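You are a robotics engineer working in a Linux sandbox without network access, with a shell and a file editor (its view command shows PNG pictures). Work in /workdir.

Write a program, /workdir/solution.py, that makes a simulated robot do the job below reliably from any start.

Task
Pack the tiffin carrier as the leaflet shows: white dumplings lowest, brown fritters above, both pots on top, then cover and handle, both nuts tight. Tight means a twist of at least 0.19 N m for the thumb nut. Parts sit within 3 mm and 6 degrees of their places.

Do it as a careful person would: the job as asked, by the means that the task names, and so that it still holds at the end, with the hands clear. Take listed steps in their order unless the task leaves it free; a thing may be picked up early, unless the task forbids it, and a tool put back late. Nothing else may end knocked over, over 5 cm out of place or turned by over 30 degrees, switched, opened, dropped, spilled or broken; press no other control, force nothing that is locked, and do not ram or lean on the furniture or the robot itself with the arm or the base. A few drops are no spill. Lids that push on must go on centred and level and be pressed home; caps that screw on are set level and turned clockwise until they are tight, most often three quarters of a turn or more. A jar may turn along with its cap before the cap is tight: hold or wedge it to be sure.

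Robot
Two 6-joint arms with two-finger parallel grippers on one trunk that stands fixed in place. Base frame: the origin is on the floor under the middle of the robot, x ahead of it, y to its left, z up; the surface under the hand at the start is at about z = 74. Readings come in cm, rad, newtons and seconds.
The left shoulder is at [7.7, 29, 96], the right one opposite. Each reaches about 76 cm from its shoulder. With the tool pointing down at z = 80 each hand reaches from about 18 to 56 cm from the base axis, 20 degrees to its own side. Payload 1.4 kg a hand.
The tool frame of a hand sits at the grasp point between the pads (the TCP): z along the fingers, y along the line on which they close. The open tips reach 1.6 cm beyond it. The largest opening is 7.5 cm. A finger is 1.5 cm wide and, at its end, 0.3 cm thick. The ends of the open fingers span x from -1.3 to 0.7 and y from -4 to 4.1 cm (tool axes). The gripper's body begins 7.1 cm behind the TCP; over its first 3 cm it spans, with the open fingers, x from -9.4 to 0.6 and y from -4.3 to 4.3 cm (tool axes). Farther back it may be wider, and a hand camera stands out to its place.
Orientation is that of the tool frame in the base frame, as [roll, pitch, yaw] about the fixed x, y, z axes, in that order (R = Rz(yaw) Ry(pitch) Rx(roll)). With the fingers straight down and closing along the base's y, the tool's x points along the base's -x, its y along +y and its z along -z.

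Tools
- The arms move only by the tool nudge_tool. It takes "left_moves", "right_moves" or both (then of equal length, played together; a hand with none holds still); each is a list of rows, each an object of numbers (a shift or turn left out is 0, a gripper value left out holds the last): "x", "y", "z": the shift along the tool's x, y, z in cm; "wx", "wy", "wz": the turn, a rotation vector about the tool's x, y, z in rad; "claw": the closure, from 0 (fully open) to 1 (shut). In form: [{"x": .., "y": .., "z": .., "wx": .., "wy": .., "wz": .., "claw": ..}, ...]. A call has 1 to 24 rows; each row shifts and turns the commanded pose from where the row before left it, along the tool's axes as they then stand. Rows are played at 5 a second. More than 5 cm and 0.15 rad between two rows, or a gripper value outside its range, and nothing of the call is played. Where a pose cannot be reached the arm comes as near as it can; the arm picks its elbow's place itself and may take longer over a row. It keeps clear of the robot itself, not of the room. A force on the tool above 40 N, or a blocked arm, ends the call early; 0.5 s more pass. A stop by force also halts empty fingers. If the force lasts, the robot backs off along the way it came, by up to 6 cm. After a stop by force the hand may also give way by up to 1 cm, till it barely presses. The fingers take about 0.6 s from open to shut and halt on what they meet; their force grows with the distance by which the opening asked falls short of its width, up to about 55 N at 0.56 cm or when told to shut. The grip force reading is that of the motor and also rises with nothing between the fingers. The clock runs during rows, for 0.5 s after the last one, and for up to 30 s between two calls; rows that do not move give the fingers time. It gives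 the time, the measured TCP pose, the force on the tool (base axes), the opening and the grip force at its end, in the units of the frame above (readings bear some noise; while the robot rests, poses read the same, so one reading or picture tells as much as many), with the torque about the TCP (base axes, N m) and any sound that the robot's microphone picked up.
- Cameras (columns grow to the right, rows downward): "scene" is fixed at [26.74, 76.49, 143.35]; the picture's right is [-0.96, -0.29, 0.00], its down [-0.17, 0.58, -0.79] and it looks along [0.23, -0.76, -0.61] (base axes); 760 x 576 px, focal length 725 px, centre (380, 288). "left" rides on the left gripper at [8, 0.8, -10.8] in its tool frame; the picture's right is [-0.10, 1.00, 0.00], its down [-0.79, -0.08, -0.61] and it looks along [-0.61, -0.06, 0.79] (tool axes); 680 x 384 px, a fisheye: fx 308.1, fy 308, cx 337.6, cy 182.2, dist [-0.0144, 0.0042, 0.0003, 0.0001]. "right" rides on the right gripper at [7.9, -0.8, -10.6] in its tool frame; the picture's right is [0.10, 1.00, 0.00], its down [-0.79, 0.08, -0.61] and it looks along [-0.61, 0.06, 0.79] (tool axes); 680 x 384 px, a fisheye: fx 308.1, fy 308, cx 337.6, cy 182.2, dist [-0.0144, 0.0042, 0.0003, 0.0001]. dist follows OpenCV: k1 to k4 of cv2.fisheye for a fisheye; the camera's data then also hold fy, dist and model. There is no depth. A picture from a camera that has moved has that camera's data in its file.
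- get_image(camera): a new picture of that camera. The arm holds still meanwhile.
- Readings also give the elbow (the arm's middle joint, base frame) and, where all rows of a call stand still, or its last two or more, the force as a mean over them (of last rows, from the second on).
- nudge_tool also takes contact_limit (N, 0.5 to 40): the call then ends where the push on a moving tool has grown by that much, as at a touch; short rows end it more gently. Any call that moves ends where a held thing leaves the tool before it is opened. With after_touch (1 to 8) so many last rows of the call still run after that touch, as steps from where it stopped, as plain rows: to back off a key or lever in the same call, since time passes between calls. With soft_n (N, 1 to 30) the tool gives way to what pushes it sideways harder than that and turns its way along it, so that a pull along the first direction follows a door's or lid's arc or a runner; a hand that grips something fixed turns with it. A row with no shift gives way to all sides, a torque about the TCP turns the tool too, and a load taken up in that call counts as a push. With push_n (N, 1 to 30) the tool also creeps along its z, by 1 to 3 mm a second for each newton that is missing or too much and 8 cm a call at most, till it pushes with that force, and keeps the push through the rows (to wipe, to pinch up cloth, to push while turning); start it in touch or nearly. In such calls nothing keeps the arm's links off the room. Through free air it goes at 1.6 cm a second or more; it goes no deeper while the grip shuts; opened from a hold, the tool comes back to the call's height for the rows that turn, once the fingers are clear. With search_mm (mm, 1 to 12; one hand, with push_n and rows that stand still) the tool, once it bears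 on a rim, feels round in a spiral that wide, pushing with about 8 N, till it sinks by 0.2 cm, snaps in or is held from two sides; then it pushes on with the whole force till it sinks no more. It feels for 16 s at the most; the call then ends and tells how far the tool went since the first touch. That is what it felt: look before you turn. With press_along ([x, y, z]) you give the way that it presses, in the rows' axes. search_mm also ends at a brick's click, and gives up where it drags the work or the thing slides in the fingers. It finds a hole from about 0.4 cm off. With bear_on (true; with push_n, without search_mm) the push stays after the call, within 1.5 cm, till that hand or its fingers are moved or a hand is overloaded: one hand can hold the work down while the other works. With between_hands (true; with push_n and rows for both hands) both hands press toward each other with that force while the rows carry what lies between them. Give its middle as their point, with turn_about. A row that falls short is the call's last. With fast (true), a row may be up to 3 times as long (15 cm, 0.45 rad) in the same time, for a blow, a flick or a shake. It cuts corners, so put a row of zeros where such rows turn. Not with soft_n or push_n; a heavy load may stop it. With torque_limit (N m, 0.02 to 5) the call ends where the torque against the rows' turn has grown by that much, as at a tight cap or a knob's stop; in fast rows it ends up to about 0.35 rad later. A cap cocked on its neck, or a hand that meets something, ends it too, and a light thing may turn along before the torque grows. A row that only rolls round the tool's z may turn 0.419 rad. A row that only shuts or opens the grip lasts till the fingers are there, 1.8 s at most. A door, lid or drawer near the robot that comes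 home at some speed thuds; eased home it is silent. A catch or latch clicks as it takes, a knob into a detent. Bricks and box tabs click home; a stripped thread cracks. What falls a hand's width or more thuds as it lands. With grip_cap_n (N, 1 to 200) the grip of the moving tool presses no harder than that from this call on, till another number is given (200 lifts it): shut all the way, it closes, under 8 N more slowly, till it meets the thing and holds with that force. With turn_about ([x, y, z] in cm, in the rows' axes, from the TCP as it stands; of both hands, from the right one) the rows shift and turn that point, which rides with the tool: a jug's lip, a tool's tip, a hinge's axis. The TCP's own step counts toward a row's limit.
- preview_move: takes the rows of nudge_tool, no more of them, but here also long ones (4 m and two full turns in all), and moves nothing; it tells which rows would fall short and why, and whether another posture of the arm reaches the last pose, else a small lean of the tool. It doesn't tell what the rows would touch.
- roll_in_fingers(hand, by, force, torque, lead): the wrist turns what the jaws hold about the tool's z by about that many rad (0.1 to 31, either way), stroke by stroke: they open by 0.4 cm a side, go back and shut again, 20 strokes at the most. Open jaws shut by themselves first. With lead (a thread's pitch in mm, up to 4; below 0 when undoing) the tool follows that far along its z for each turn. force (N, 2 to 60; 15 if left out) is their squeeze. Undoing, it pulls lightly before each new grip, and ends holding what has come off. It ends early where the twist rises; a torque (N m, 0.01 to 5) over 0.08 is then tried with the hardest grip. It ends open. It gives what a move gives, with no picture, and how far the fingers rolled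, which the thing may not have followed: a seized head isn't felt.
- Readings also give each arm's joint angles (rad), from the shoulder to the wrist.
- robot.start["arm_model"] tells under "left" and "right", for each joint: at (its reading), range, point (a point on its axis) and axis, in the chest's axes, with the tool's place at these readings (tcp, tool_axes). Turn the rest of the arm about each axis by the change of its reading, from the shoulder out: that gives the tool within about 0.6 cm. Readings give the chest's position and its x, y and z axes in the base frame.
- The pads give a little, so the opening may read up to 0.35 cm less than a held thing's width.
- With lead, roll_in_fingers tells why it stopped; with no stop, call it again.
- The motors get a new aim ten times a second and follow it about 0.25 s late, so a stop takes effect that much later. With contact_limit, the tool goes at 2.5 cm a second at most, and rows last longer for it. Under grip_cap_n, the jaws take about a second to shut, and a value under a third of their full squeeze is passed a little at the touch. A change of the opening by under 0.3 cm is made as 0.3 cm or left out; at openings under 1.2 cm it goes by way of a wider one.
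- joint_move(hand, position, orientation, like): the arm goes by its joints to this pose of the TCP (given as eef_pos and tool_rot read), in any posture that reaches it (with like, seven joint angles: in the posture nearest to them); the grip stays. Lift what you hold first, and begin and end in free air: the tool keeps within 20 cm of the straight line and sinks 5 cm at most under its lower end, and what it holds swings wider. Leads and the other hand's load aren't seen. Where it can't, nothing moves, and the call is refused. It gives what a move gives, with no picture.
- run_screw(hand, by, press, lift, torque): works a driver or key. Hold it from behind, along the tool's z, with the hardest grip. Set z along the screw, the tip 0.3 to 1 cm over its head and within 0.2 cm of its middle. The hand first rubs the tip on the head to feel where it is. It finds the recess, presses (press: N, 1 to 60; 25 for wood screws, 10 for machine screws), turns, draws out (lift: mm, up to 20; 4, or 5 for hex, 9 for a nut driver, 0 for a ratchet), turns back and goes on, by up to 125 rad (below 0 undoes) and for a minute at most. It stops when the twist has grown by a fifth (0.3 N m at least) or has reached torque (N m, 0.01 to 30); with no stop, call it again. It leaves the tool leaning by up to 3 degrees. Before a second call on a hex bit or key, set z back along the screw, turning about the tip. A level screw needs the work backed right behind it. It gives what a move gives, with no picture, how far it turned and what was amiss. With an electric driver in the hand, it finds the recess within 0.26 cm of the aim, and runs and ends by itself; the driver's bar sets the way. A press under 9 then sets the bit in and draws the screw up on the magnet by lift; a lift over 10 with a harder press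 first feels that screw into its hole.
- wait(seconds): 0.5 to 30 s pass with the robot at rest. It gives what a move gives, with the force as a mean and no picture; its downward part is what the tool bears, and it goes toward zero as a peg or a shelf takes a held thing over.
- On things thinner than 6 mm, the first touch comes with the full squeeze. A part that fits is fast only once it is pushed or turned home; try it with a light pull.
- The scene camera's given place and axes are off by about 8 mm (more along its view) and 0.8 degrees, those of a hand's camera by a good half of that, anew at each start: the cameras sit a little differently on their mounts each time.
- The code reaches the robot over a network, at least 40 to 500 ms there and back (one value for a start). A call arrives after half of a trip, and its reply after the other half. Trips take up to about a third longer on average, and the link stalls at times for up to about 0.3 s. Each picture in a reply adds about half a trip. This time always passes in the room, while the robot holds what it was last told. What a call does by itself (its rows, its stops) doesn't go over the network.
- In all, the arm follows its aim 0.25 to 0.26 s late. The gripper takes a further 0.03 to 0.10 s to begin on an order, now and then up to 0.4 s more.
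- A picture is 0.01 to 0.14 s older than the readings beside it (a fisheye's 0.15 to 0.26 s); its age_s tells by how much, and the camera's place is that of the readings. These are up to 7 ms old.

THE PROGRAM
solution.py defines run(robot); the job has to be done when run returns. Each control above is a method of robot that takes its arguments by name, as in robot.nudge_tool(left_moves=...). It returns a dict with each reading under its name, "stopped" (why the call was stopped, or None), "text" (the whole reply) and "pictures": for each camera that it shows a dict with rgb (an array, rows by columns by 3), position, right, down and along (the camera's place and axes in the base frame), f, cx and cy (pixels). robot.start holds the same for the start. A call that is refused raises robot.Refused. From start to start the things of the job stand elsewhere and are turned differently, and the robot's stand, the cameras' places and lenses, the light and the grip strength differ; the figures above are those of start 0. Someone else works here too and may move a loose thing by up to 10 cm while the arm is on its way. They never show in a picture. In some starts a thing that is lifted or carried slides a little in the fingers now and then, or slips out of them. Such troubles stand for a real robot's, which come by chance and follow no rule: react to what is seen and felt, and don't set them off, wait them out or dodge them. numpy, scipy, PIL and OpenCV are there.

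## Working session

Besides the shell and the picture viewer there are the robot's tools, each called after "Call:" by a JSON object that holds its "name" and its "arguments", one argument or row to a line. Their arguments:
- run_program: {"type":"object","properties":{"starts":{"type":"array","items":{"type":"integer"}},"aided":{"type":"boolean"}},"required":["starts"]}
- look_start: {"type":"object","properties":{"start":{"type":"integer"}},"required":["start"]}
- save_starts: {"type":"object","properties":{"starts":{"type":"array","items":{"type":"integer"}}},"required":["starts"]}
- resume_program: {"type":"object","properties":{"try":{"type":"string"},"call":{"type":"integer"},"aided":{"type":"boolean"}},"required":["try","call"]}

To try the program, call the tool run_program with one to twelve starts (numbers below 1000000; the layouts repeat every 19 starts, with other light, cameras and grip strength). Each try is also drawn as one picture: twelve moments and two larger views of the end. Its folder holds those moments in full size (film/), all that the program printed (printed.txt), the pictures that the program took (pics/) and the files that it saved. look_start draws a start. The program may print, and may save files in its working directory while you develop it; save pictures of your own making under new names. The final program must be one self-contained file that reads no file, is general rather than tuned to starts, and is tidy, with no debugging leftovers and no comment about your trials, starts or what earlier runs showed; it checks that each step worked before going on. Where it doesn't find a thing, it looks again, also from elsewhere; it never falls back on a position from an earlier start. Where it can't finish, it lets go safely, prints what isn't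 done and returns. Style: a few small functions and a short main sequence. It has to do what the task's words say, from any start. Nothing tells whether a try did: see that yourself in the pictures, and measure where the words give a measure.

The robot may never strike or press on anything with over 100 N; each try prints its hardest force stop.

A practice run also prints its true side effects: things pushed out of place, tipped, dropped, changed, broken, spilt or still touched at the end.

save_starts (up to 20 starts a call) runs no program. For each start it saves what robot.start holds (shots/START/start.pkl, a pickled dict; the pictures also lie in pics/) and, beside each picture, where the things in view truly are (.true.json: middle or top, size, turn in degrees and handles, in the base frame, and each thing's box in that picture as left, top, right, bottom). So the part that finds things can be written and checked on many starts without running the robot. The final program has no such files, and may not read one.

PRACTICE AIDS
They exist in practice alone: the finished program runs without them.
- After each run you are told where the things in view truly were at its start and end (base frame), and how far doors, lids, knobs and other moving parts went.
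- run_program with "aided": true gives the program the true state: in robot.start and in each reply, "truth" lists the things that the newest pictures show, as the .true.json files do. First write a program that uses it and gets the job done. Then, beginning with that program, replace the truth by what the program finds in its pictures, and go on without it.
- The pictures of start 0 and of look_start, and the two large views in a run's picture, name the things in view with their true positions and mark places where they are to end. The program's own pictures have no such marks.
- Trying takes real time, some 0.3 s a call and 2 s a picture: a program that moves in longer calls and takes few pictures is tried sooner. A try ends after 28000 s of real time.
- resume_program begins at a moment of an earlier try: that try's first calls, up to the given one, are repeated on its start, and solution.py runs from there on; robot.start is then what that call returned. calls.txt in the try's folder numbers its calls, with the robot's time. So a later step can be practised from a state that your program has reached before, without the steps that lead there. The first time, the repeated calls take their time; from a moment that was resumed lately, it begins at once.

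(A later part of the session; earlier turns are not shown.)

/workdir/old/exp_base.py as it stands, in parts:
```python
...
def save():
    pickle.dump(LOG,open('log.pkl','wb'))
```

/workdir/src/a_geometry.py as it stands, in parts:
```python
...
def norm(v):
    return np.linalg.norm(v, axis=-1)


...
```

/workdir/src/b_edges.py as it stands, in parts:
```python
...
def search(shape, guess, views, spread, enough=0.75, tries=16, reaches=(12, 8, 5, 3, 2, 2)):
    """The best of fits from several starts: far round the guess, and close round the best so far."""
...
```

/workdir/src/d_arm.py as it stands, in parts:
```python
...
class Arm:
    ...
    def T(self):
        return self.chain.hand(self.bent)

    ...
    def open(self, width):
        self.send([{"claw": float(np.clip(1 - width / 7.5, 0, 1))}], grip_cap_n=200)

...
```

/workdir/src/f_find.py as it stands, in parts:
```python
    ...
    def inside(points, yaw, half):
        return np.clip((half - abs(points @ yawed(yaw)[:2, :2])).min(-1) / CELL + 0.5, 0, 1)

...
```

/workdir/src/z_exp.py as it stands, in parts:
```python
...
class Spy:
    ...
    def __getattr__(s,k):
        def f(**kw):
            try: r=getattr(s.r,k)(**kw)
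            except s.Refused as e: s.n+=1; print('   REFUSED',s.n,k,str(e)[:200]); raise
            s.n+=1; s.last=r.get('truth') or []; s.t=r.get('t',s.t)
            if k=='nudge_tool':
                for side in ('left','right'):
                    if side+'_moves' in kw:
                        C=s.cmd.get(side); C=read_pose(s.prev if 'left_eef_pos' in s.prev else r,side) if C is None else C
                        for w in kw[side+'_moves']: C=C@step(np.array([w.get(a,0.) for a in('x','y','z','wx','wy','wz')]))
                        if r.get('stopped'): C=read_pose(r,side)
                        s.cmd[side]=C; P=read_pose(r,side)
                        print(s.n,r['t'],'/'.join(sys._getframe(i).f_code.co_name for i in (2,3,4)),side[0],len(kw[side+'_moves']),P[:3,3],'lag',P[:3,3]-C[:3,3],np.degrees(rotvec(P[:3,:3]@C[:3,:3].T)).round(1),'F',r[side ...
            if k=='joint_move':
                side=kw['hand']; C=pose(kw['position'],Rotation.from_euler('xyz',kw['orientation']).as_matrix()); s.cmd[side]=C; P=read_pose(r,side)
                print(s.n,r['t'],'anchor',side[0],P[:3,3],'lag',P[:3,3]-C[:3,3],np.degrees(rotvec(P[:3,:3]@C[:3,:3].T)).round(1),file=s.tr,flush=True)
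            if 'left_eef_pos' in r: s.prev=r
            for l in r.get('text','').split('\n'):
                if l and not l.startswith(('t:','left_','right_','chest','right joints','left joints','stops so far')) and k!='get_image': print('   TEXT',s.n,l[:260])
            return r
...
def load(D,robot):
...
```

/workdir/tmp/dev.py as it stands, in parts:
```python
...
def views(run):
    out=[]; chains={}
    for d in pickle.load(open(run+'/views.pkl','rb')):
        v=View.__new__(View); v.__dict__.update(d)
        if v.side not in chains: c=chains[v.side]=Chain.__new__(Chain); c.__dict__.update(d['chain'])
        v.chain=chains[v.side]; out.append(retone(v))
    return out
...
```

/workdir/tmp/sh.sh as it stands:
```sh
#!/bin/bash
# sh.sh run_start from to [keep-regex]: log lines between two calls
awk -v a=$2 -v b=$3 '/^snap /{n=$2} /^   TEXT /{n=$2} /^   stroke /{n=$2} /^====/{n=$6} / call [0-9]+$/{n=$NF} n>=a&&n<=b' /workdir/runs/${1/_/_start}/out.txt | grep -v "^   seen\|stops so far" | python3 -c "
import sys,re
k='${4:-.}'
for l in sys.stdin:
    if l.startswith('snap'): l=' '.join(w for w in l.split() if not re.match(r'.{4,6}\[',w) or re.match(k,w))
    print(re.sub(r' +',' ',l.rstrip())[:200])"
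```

```bash
cd /workdir; cat > tmp/t95.py <<'EOF'
import glob,re,numpy as np,sys,pickle
for run in sorted(glob.glob('runs/062_start*')):
    f=open(run+'/views.pkl','rb'); R={}
    while True:
        try: d=pickle.load(f); R[d['n']]=d
        except EOFError: break
    L=open(run+'/out.txt').read().split('\n'); out=[]
    for i,l in enumerate(L):
        if l.startswith('   nut seen'):
            n=int(L[i-1].split()[1]); v=np.array(re.search(r'\[(.*?)\]',l).group(1).split(),float); th=R[n]['things']
            hand=np.array(re.search(r'\[(.*?)\]',L[i-1]).group(1).split(),float)
            C=[T for k,T in th if k=='carrier'][0]; N=min([T for k,T in th if k=='nut'],key=lambda T:np.linalg.norm(T[:3,3]-hand))
            e=v[2]-(N[2,3]-C[2,3]-15.85)
            out.append(f"{R[n]['side'][0]}{e:+.2f}({l.split()[-1]})")
        if l.startswith('Trouble with tight'): out.append('!!')
    print(run[-2:],*out)
EOF
python3 tmp/t95.py; grep -n "def nut_outline" -A14 src/b_edges.py; bash tmp/sh.sh 062_70 735 765 'carrl|carrer' | cut -c1-170;  bash tmp/sh.sh 062_64 280 295 'rice' | cut -c1-170; bash tmp/sh.sh 062_64 358 375 'rice' | cut -c1-170
```

```text
57 r-0.28(0.98) l-0.25(0.94) r-0.42(0.95) l-0.32(0.87) r-0.34(0.9) l-0.32(0.94)
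58 r-0.20(0.98) r-0.23(0.94) r-0.18(0.98) l-0.28(0.87) r-0.24(0.87) r-0.19(0.92)
61 r-0.07(0.96) l-0.10(0.94) r-0.19(0.92) l-0.11(0.87) r-0.22(0.92) l-0.14(0.86)
62 r-0.14(0.94) l-0.23(0.98) r-0.19(0.94) l-0.19(0.9) r-0.20(0.94) l-0.27(0.91)
64 r-0.15(0.92) l-0.14(0.94) r-0.18(0.96) l-0.14(0.91) r-0.30(0.83) l-0.13(0.93)
68
69 r-0.17(0.98) l-0.22(0.93) r+0.26(0.51) !! r-0.07(0.94) l-0.21(0.93) r-0.04(0.82) l-0.24(0.93)
70 r-0.20(0.97) l-0.29(0.94) r-0.26(0.94) l-0.23(0.89) r-0.27(0.93) l-0.20(0.89)
71 r-0.16(1.0) l-0.15(0.94) r-0.21(0.94) l-0.12(0.98) r-0.20(0.9) l-0.12(0.94)
72 r-0.21(0.96) l-0.24(0.96) r-0.26(0.87) l-0.16(0.94) r-0.25(0.82) l-0.19(0.91)
74 r-0.22(0.92) l-0.20(0.89) r-0.24(0.78) !! r-0.31(0.86) l-0.24(0.89) r-0.28(0.88) l-0.20(0.91)
75 r-0.30(0.87) l-0.27(0.98) r-0.35(0.86) !! r-0.32(0.85) l-0.19(0.96) r-0.38(0.84) !! r-0.32(0.74) l-0.21(0.89) r-0.34(0.79)
114:def nut_outline(eye):
115-    """Seen nearly edge on, its faces give no edges of their own."""
116-    above, below = np.array([eye[2] - 1.7, 0.58 - eye[2]]) > 0.2 * norm(eye[:2])
117-    top, middle, bottom = (ring(r, z, n=n) if whole else facing(ring(r, z, n=n), eye)
118-                           for r, z, n, whole in ((1.31, 1.7, 32, above), (1.31, 0.58, 32, below), (0.785, 0, 20, below)))
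119-    inner = np.r_[bottom, flanks([0, 0, 0.03], [0, 0, 0.48], 0.785, eye, 5), ring(0.28, 1.71 * above, n=8 * (above | below))]
120-    return np.r_[top, middle, flanks([0, 0, 0.58], [0, 0, 1.7], 1.31, eye, 3), past(inner, eye, 1.31, 0.58, 1.7)]
121-
122-
123-def ball_outline(eye):
124-    sight = eye - [0, 0, 1.65]
125-    slant = 1.77 / norm(sight)
126-    R = Rotation.align_vectors([sight], [UP])[0].as_matrix()
127-    o = ring(1.77 * np.sqrt(1 - slant ** 2), 1.77 * slant, n=40)
128-    return np.c_[o[:, :3] @ R.T + [0, 0, 1.65], o[:, 3:6] @ R.T, o[:, 6]]
snap 735 938.1 face_carrier r [49. -7.2 96.3] 2.87 carrer[54.4,-7.8,89.8]y-90t0
 rods by [-0.05 -0.04 -0. -0. 0.01 0.01] 0.86 86 -90.1
 seated? cover [ 0.04 -0.17 -0.16 0.05 0.04 -0.03] 0.71
 stack by [ 0.03 -0.13 -0.19 0.02 0.01 -0.1 ] 0.7 -90.2
==== step 8 done, call 736 t 940.0 cpu 85 wall 1274
snap 740 943.0 face_carrier r [48.7 -7.1 96.9] 2.87 carrer[54.4,-7.8,89.8]y-90t0
 rods by [-0.02 0.11 0. -0. 0. -0.05] 0.81 78 -90.3
 seated? handle [ 0.09 -0.09 -0.25 0.6 -3.05 0.78] 0.28
 stack by [ 0.06 -0.12 -0. 0.02 0.02 0.16] 0.69 -90.1
 bring handle [ 49.54 -23.57 75.14] right 1.2 [67 7] [1.3 0.7] [0.1 0.6] meet inf
snap 747 951.8 pick r [ 46.1 -22.8 85.4] 3.85 carrle[49.7,-24.2,78.0]y-3t0
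 refit handle [ 49.64 -23.6 74.97] by [ 0.11 -0.02 -0.17 0.12 -0.56 0.08] 0.76
snap 756 959.9 check_hold r [ 47.4 -23.6 83. ] 1.5 carrle[49.6,-24.3,81.5]y-3t1
 hold handle 1.5 [ 49.48 -23.67 78.57] 1.0 by [-0.11 0.04 0.13 -0.42 0.28 -0.11] 0.73
 lookout 6 270 -25 0 10 10
snap 762 971.9 check_hold r [ 55.8 -14.4 97. ] 1.5 carrer[54.4,-7.8,89.8]y-90t0 carrle[56.9,-13.1,95.5]y65t0
 hold handle 1.5 [ 56.62 -12.49 92.5 ] 0.3 by [ 0.06 -0.03 -0.07 0.15 0.08 -0.08] 0.64
 rods by [-0. -0.04 0. 0. -0. 0.04] 0.4 19 -90.1
 rods by [-0.01 -0.06 -0. 0. -0. -0.01] 0.4 19 -90.2
 from stack/thread call 762
Trouble with the handle: the carrier is not where it was expected.
 TEXT 280 head pan, tilt: [-0.084, 1.012]
 TEXT 281 head pan, tilt: [-0.084, 1.012]
 TEXT 282 head pan, tilt: [-0.084, 1.012]
snap 283 380.0 pick r [ 48.4 -10.4 84. ] 4.2 riceng[54.3,-15.8,76.8]y-126t0 riceng[49.4,-10.8,76.8]y-175t0
 refit four-well tier [ 51.27 -12.91 74.86] by [ 0.12 0.04 -0.05 0.33 -0.51 1.43] 0.83
 TEXT 284 head pan, tilt: [-0.084, 1.012]
 TEXT 285 head pan, tilt: [-0.084, 1.012]
 TEXT 286 head pan, tilt: [-0.084, 1.012]
 TEXT 287 head pan, tilt: [-0.084, 1.012]
 TEXT 288 head pan, tilt: [-0.084, 1.012]
 TEXT 289 head pan, tilt: [-0.084, 1.012]
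 TEXT 290 head pan, tilt: [-0.084, 1.012]
 TEXT 291 head pan, tilt: [-0.084, 1.012]
 TEXT 292 head pan, tilt: [-0.084, 1.012]
snap 293 393.6 check_hold r [ 48.7 -10.8 81.4] 2.88 riceng[54.3,-15.7,76.8]y-126t0 riceng[50.0,-10.3,77.0]y178t52
 from fill/bring/pick/check_hold call 293
Trouble with the dumplings: the dumpling is not in the hand.
 TEXT 294 head pan, tilt: [-0.084, 1.012]
 TEXT 295 head pan, tilt: [-0.084, 1.012]
 TEXT 358 head pan, tilt: [-0.084, 1.012]
 TEXT 359 head pan, tilt: [-0.084, 1.012]
 TEXT 360 head pan, tilt: [-0.084, 1.012]
snap 361 506.4 gaze r [ 46.3 -14. 89.9] 7.48
 refit four-well tier [ 51.28 -12.81 74.81] by [-0.11 0.19 -0.06 -0.14 -0.5 -0.02] 0.83
 inside [2.66 2.37 0.35] 0.0 0.43 [0.09 0.69 0.84 0.14]
 inside [-2.62 -1.98 0.35] 0.0 0.21 [0.09 0.69 0.84 0.14]
 fill [np.float64(0.71), np.float64(1.7)] 1
 bring dumpling [ 49.17 -10.25 75.21] right 1.3 [12 0] [1.6 1.6] [0.6 0.7] meet inf
 TEXT 362 head pan, tilt: [-0.084, 1.012]
 TEXT 363 head pan, tilt: [-0.084, 1.012]
 TEXT 364 head pan, tilt: [-0.084, 1.012]
 TEXT 365 head pan, tilt: [-0.084, 1.012]
snap 366 513.2 pick r [ 49. -10.4 84.2] 4.16 riceng[54.3,-15.7,76.8]y-127t0 riceng[50.0,-10.3,77.0]y178t52
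 refit four-well tier [ 51.34 -12.79 74.85] by [-0.13 0.25 -0.02 0.43 -0.27 0.12] 0.86
 TEXT 367 head pan, tilt: [-0.084, 1.012]
 TEXT 368 head pan, tilt: [-0.084, 1.012]
 TEXT 369 head pan, tilt: [-0.084, 1.012]
 TEXT 370 head pan, tilt: [-0.084, 1.012]
 TEXT 371 head pan, tilt: [-0.084, 1.012]
 TEXT 372 head pan, tilt: [-0.084, 1.012]
 TEXT 372 stopped in row 3 (right hand): the held thing left the tool; the commanded pose is now the measured one
 from fill/bring/pick/line/play/send call 372
Trouble with the dumplings: stopped in row 3 (right hand): the held thing left the tool; the commanded pose is now the measured one.
 TEXT 373 head pan, tilt: [-0.084, 1.012]
 TEXT 374 head pan, tilt: [-0.084, 1.012]
 TEXT 375 head pan, tilt: [-0.084, 1.012]
```

```bash
cd /workdir; sed -i "s/'stops so far'))/'stops so far','head pan'))/" src/z_exp.py; sed -i 's/stops so far"/stops so far\\|head pan"/' tmp/sh.sh; grep -n "def contents" -A32 src/f_find.py; cat > tmp/t96.py <<'EOF'
import glob,re,numpy as np,sys,pickle
from numpy.linalg import norm
np.set_printoptions(precision=2,suppress=True,linewidth=160)
Rz=lambda a:np.array([[np.cos(a),-np.sin(a)],[np.sin(a),np.cos(a)]])
W4=np.array([(x,y) for x in(-2.47,2.47) for y in(-2.47,2.47)])
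rows=[]
for run in sorted(glob.glob('runs/062_start*')+glob.glob('runs/052_start*')):
    f=open(run+'/views.pkl','rb'); R={}
    while True:
        try: d=pickle.load(f); R[d['n']]=d
        except EOFError: break
    L=open(run+'/out.txt').read().split('\n'); n=None; step=0
    for i,l in enumerate(L):
        if l.startswith('snap'): n=int(l.split()[1]); hand=np.array(re.search(r'\[(.*?)\]',l).group(1).split(),float)
        if l.startswith('===='): step=int(l.split()[2])
        if l.startswith('   inside') and step in(2,4):
            e=np.array(re.search(r'\[(.*?)\]',l).group(1).split(),float)[:2]; d=R[n]; th=d['things']; C=th[0][1]; share=float(l.split(']')[1].split()[1])
            tt=[t for t in d['truth'] if t['name']=='four-well tier' and abs(t['centre'][2]-(77.1 if step==2 else 81.7))<.4 and norm(t['centre'][:2]-C[:2,3])<3]
            if not tt: continue
            tt=tt[0]; cy=np.arctan2(C[1,0],C[0,0]); ty=cy+(np.radians(tt['yaw'])-cy+np.pi/2)%np.pi-np.pi/2
            B=[b for b in d['truth'] if b['name'][:4] in('rice','unni') and abs(b['centre'][2]-tt['centre'][2])<1.5]
            if not B: continue
            P=np.array([(np.array(b['centre'][:2])-tt['centre'][:2])@Rz(ty) for b in B]); k=norm(P-e,axis=1).argmin(); p=P[k]
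            if norm(p-e)>1: continue
            w=W4[norm(W4-p,axis=1).argmin()]; V=Rz(cy)
            rows.append((int(run[-2:]),n,step,*(V@w),*(V@(p-w)),*(V@(e-p)),share,B[k]['tilt']))
A=np.array(rows); np.save('tmp/inside.npy',A)
for step in(2,4):
  for sx in(-1,1):
    for sy in(-1,1):
        m=(A[:,2]==step)&(A[:,3]*sx>0)&(A[:,4]*sy>0); print(step,sx,sy,m.sum(),'true off',A[m,5:7].mean(0),A[m,5:7].std(0),'est err',A[m,7:9].mean(0),A[m,7:9].std(0))
print('tilts',np.unique(A[:,10],return_counts=True))
EOF
python3 tmp/t96.py
```

```text
151:def contents(tier, kind, views, places):
152-    """The things of a kind that lie in a tier near some places, the clearest first."""
153-    def outline(eye):
154-        o = kind.outline(eye)
155-        return o[in_sight(o[:, :3] + place, eye + place, 7, 0, 4.7, True) & (o[:, 2] > 1.2 * kind.soft)]
156-
157-    wells, found, kept = WELLS[tier.kind], [], []
158-    vacancies = np.array([vacancy(tier, well, views) for well in wells])
159-    for place in places:
160-        spread = leeway((0.3, 0.3, 0.01), 0.1) if kind.soft else leeway((0.4, 0.4, 0.1), (5, 5, 0.1))
161-        T = search(outline, tier.T @ pose(place), views, spread, 0.6, 4, (6, 4, 3, 2, 2))[0]
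162-        place = apply(inv(tier.T), T[:3, 3])
163-        doubt = max(vacancies[norm(wells - place) < 1.9], default=0.45)
164-        if norm(place[:2]) < 7.1 - kind.radius:
165-            found.append((support(outline, T, views) - max(doubt, 0.25), Thing(kind, T)))
166-    for merit, thing in sorted(found, key=lambda f: -f[0]):
167-        if merit > 0.15 and all(norm(thing.middle - other.middle) > 1.8 * kind.radius for other in kept):
168-            print('   inside',apply(inv(tier.T),thing.T[:3,3]),round(tilt(inv(tier.T)@thing.T),1),round(merit,2),vacancies)  #D
169-            kept.append(thing)
170-    return kept
171-
172-
173-def find_carrier(scene, views):
174-    """Finds the carrier again by the topmost part on it."""
175-    carrier, top = scene.carrier, scene.stack()[-1]
176-    seen = [thing.T for _, thing in sightings(views, top.kind, 4, top.T[2, 3])]
177-    T = min((T for T in seen if abs(T[2, 3] - top.T[2, 3]) < 0.8), key=lambda T: norm(T[:3, 3] - top.T[:3, 3]), default=None)
178-    if T is not None and norm(T[:3, 3] - top.T[:3, 3]) < 12.5:
179-        turn = wrap(bearing(T[:3, 0]) - bearing(carrier.T[:3, 0]), 180)
180-        carrier.put(pose([*T[:2, 3], TABLE], yawed(turn) @ carrier.T[:3, :3]))
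2 -1 -1 69 true off [ 0.04 -0.01] [0.11 0.1 ] est err [-0.01  0.02] [0.06 0.07]
2 -1 1 124 true off [0.02 0.02] [0.13 0.1 ] est err [-0.02  0.01] [0.06 0.08]
2 1 -1 64 true off [ 0.02 -0.05] [0.11 0.09] est err [0.02 0.  ] [0.06 0.07]
2 1 1 38 true off [0.03 0.03] [0.12 0.13] est err [0.03 0.03] [0.08 0.06]
4 -1 -1 74 true off [-0.02 -0.03] [0.13 0.1 ] est err [0.   0.04] [0.05 0.05]
4 -1 1 110 true off [0.   0.04] [0.13 0.12] est err [ 0.01 -0.02] [0.06 0.05]
4 1 -1 57 true off [-0.03 -0.04] [0.11 0.09] est err [ 0.   -0.02] [0.07 0.06]
4 1 1 37 true off [-0.02 -0.03] [0.1  0.12] est err [-0.    0.01] [0.06 0.06]
tilts (array([  0.,  35.,  52.,  86., 125., 180.]), array([545,   4,   1,   4,  13,   6]))
```

```bash
cd /workdir; cat > tmp/t97.py <<'EOF'
import json,numpy as np
for s in range(19):
    T={}
    for c in ['scene','left','right']:
        for t in json.load(open(f'/workdir/shots/{s}/pics/000_{c}.true.json'))['things']: T[(t['name'],tuple(t['centre']))]=t
    print(s,[(t['name'][:4],t['tilt'],t['centre'][2]) for t in T.values() if t['name'][:4] in('rice','unni') and (t['tilt'] or t['centre'][2]!=76.4)])
print([t for t in T.values() if t['name'][:4] in('rice','unni')][3:5])
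A=np.load('tmp/inside.npy'); print(A[A[:,10]>0][:,[0,1,2,10]].tolist())
EOF
python3 tmp/t97.py
```

```text
0 []
1 []
2 []
3 [('rice', 101, 75.7), ('unni', 86, 75.6)]
4 [('unni', 23, 76.1)]
5 []
6 []
7 []
8 []
9 [('rice', 177, 75.7)]
10 []
11 []
12 [('unni', 180, 75.6), ('unni', 125, 75.7)]
13 []
14 [('rice', 180, 75.6)]
15 [('rice', 2, 76.3), ('unni', 27, 76.1)]
16 [('rice', 125, 75.7)]
17 [('rice', 180, 75.6)]
18 []
[{'name': 'rice dumpling', 'centre': [39.9, -23.2, 76.4], 'size': [3.5, 3.5, 3.3], 'yaw': 72.0, 'tilt': 0, 'foot_top_z': [74.8, 78.1], 'box': [295, 107, 328, 140]}, {'name': 'unniyappam fritter', 'centre': [28.9, 0.0, 76.4], 'size': [3.5, 3.5, 3.3], 'yaw': -163.0, 'tilt': 0, 'foot_top_z': [74.8, 78.1], 'box': [512, 55, 547, 92]}]
[[47.0, 304.0, 2.0, 180.0], [50.0, 551.0, 4.0, 125.0], [50.0, 590.0, 4.0, 125.0], [50.0, 632.0, 4.0, 125.0], [50.0, 671.0, 4.0, 125.0], [50.0, 671.0, 4.0, 180.0], [54.0, 374.0, 2.0, 125.0], [54.0, 380.0, 2.0, 125.0], [54.0, 419.0, 2.0, 125.0], [54.0, 425.0, 2.0, 125.0], [54.0, 470.0, 2.0, 125.0], [64.0, 361.0, 2.0, 52.0], [64.0, 434.0, 2.0, 86.0], [64.0, 468.0, 2.0, 86.0], [64.0, 504.0, 2.0, 86.0], [64.0, 543.0, 2.0, 86.0], [69.0, 461.0, 4.0, 125.0], [69.0, 496.0, 4.0, 125.0], [69.0, 536.0, 4.0, 125.0], [69.0, 576.0, 4.0, 125.0], [69.0, 576.0, 4.0, 180.0], [71.0, 324.0, 2.0, 180.0], [71.0, 359.0, 2.0, 180.0], [72.0, 805.0, 4.0, 35.0], [72.0, 843.0, 4.0, 35.0], [72.0, 881.0, 4.0, 35.0], [72.0, 920.0, 4.0, 35.0], [74.0, 320.0, 2.0, 180.0]]
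```

```bash
cd /workdir; for b in 04[4-9] 050 052 062; do for f in runs/${b}_start*/out.txt; do [ -f $f ] && grep -B1 "^Trouble.*\(left the tool\|not in the hand\|sits oddly\)" $f | grep -v "^--" | paste - - | sed "s#^#${f:5:11} #" | sed 's/stopped in row.*hand)://; s/; the commanded.*//; s/Trouble with//; s/   from//; s#/play/send##' | cut -c1-150; done; done 2>/dev/null | grep -v TEXT | awk '{print}' | head -70
```

```text
044_start13  fill/bring/pick/line call 1071	 the pots:  the held thing left the tool
046_start7/  fasten/turn_nut/twist_once/line call 1551	 the nuts:  the held thing left the tool
048_start10  fill/bring/pick/line call 202	 the dumplings:  the held thing left the tool
048_start10  fill/bring/pick/line call 636	 the fritters:  the held thing left the tool
048_start2/  fill/bring/pick/shut/send call 251	 the dumplings:  the held thing left the tool
048_start2/  fill/bring/pick/line call 361	 the dumplings:  the held thing left the tool
048_start3/  fill/bring/pick/line call 415	 the fritters:  the held thing left the tool
048_start5/  fill/bring/pick/shut/send call 539	 the dumplings:  the held thing left the tool
048_start6/  stack/bring/pick/line call 616	 the top tier:  the held thing left the tool
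048_start6/  fill/bring/shift/set_down/travel/go call 788	 the pots:  the held thing left the tool
048_start8/  fill/bring/pick/line call 388	 the dumplings:  the held thing left the tool
048_start8/  fill/bring/pick/line call 552	 the dumplings:  the held thing left the tool
048_start9/  fill/bring/pick/line call 179	 the dumplings:  the held thing left the tool
048_start9/  fill/bring/pick/line call 301	 the dumplings:  the held thing left the tool
048_start9/  fill/bring/pick/line call 387	 the dumplings:  the held thing left the tool
050_start19  stack/bring/pick/line call 462	 the middle tier:  the held thing left the tool
050_start19  fill/bring/pick/line call 971	 the pots:  the held thing left the tool
050_start19  stack/thread/travel/go call 1121	 the cover:  the held thing left the tool
050_start19  place_nut/bring/pick/line call 1516	 the first nut:  the held thing left the tool
050_start20  fill/nest/lower/settle/line call 471	 the fritters:  the held thing left the tool
050_start20  stack/bring/pick/line call 755	 the top tier:  the held thing left the tool
050_start21  fill/bring/pick/line call 189	 the dumplings:  the held thing left the tool
050_start25  fill/bring/pick/line call 568	 the fritters:  the held thing left the tool
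050_start25  fill/bring/pick/shut/send call 705	 the fritters:  the held thing left the tool
050_start25  fill/bring/pick/shut/send call 800	 the fritters:  the held thing left the tool
050_start25  fill/bring/pick/line call 874	 the fritters:  the held thing left the tool
050_start32  place_nut/start_nut/travel/go call 1097	 the second nut:  the held thing left the tool
050_start37  fill/nest/travel/go call 683	 the pots:  the held thing left the tool
052_start38  fill/nest/travel/go call 683	 the pots:  the held thing left the tool
052_start40  fill/bring/pick/line call 763	 the pots:  the held thing left the tool
052_start40  fill/bring/pick/line call 839	 the pots:  the held thing left the tool
052_start40  fill/nest/travel/go call 911	 the pots:  the held thing left the tool
052_start41  fill/bring/pick/check_hold call 669	 the dumplings: the dumpling is not in the hand.
052_start44  stack/bring/pick/check_hold call 367	 the middle tier: the four-well tier is not in the hand.
052_start44  stack/bring/travel/go call 453	 the middle tier:  the held thing left the tool
052_start44  fill/bring/pick/line call 942	 the pots:  the held thing left the tool
052_start46  fill/bring/pick/check_hold call 657	 the fritters: the fritter is not in the hand.
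052_start46  fill/bring/pick/check_hold call 946	 the fritters: the fritter is not in the hand.
052_start48  fill/bring/pick/check_hold call 702	 the fritters: the fritter is not in the hand.
052_start48  fill/bring/pick/check_hold call 804	 the fritters: the fritter is not in the hand.
052_start48  fill/bring/pick/check_hold call 901	 the fritters: the fritter is not in the hand.
052_start48  fill/bring/pick/check_hold call 1060	 the fritters: the fritter is not in the hand.
052_start49  fill/bring/pick/check_hold call 680	 the dumplings: the dumpling is not in the hand.
052_start51  fill/bring/pick/check_hold call 419	 the fritters: the fritter is not in the hand.
052_start51  fill/bring/pick/check_hold call 642	 the fritters: the fritter is not in the hand.
052_start54  fill/bring/pick/check_hold call 225	 the dumplings: the dumpling is not in the hand.
062_start58  stack/bring/pick/line call 363	 the middle tier:  the held thing left the tool
062_start61  stack/bring/pick/check_hold call 361	 the middle tier: the four-well tier is not in the hand.
062_start61  stack/bring/travel/go call 442	 the middle tier:  the held thing left the tool
062_start64  fill/bring/pick/check_hold call 293	 the dumplings: the dumpling is not in the hand.
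062_start64  fill/bring/pick/line call 372	 the dumplings:  the held thing left the tool
062_start74  fill/bring/pick/check_hold call 656	 the pots: the pot is not in the hand.
062_start75  fasten/turn_nut/twist_once/line call 1191	 tightening the nuts:  the held thing left the tool
062_start75  fasten/turn_nut/twist_once/line call 1336	 tightening the nuts:  the held thing left the tool
```

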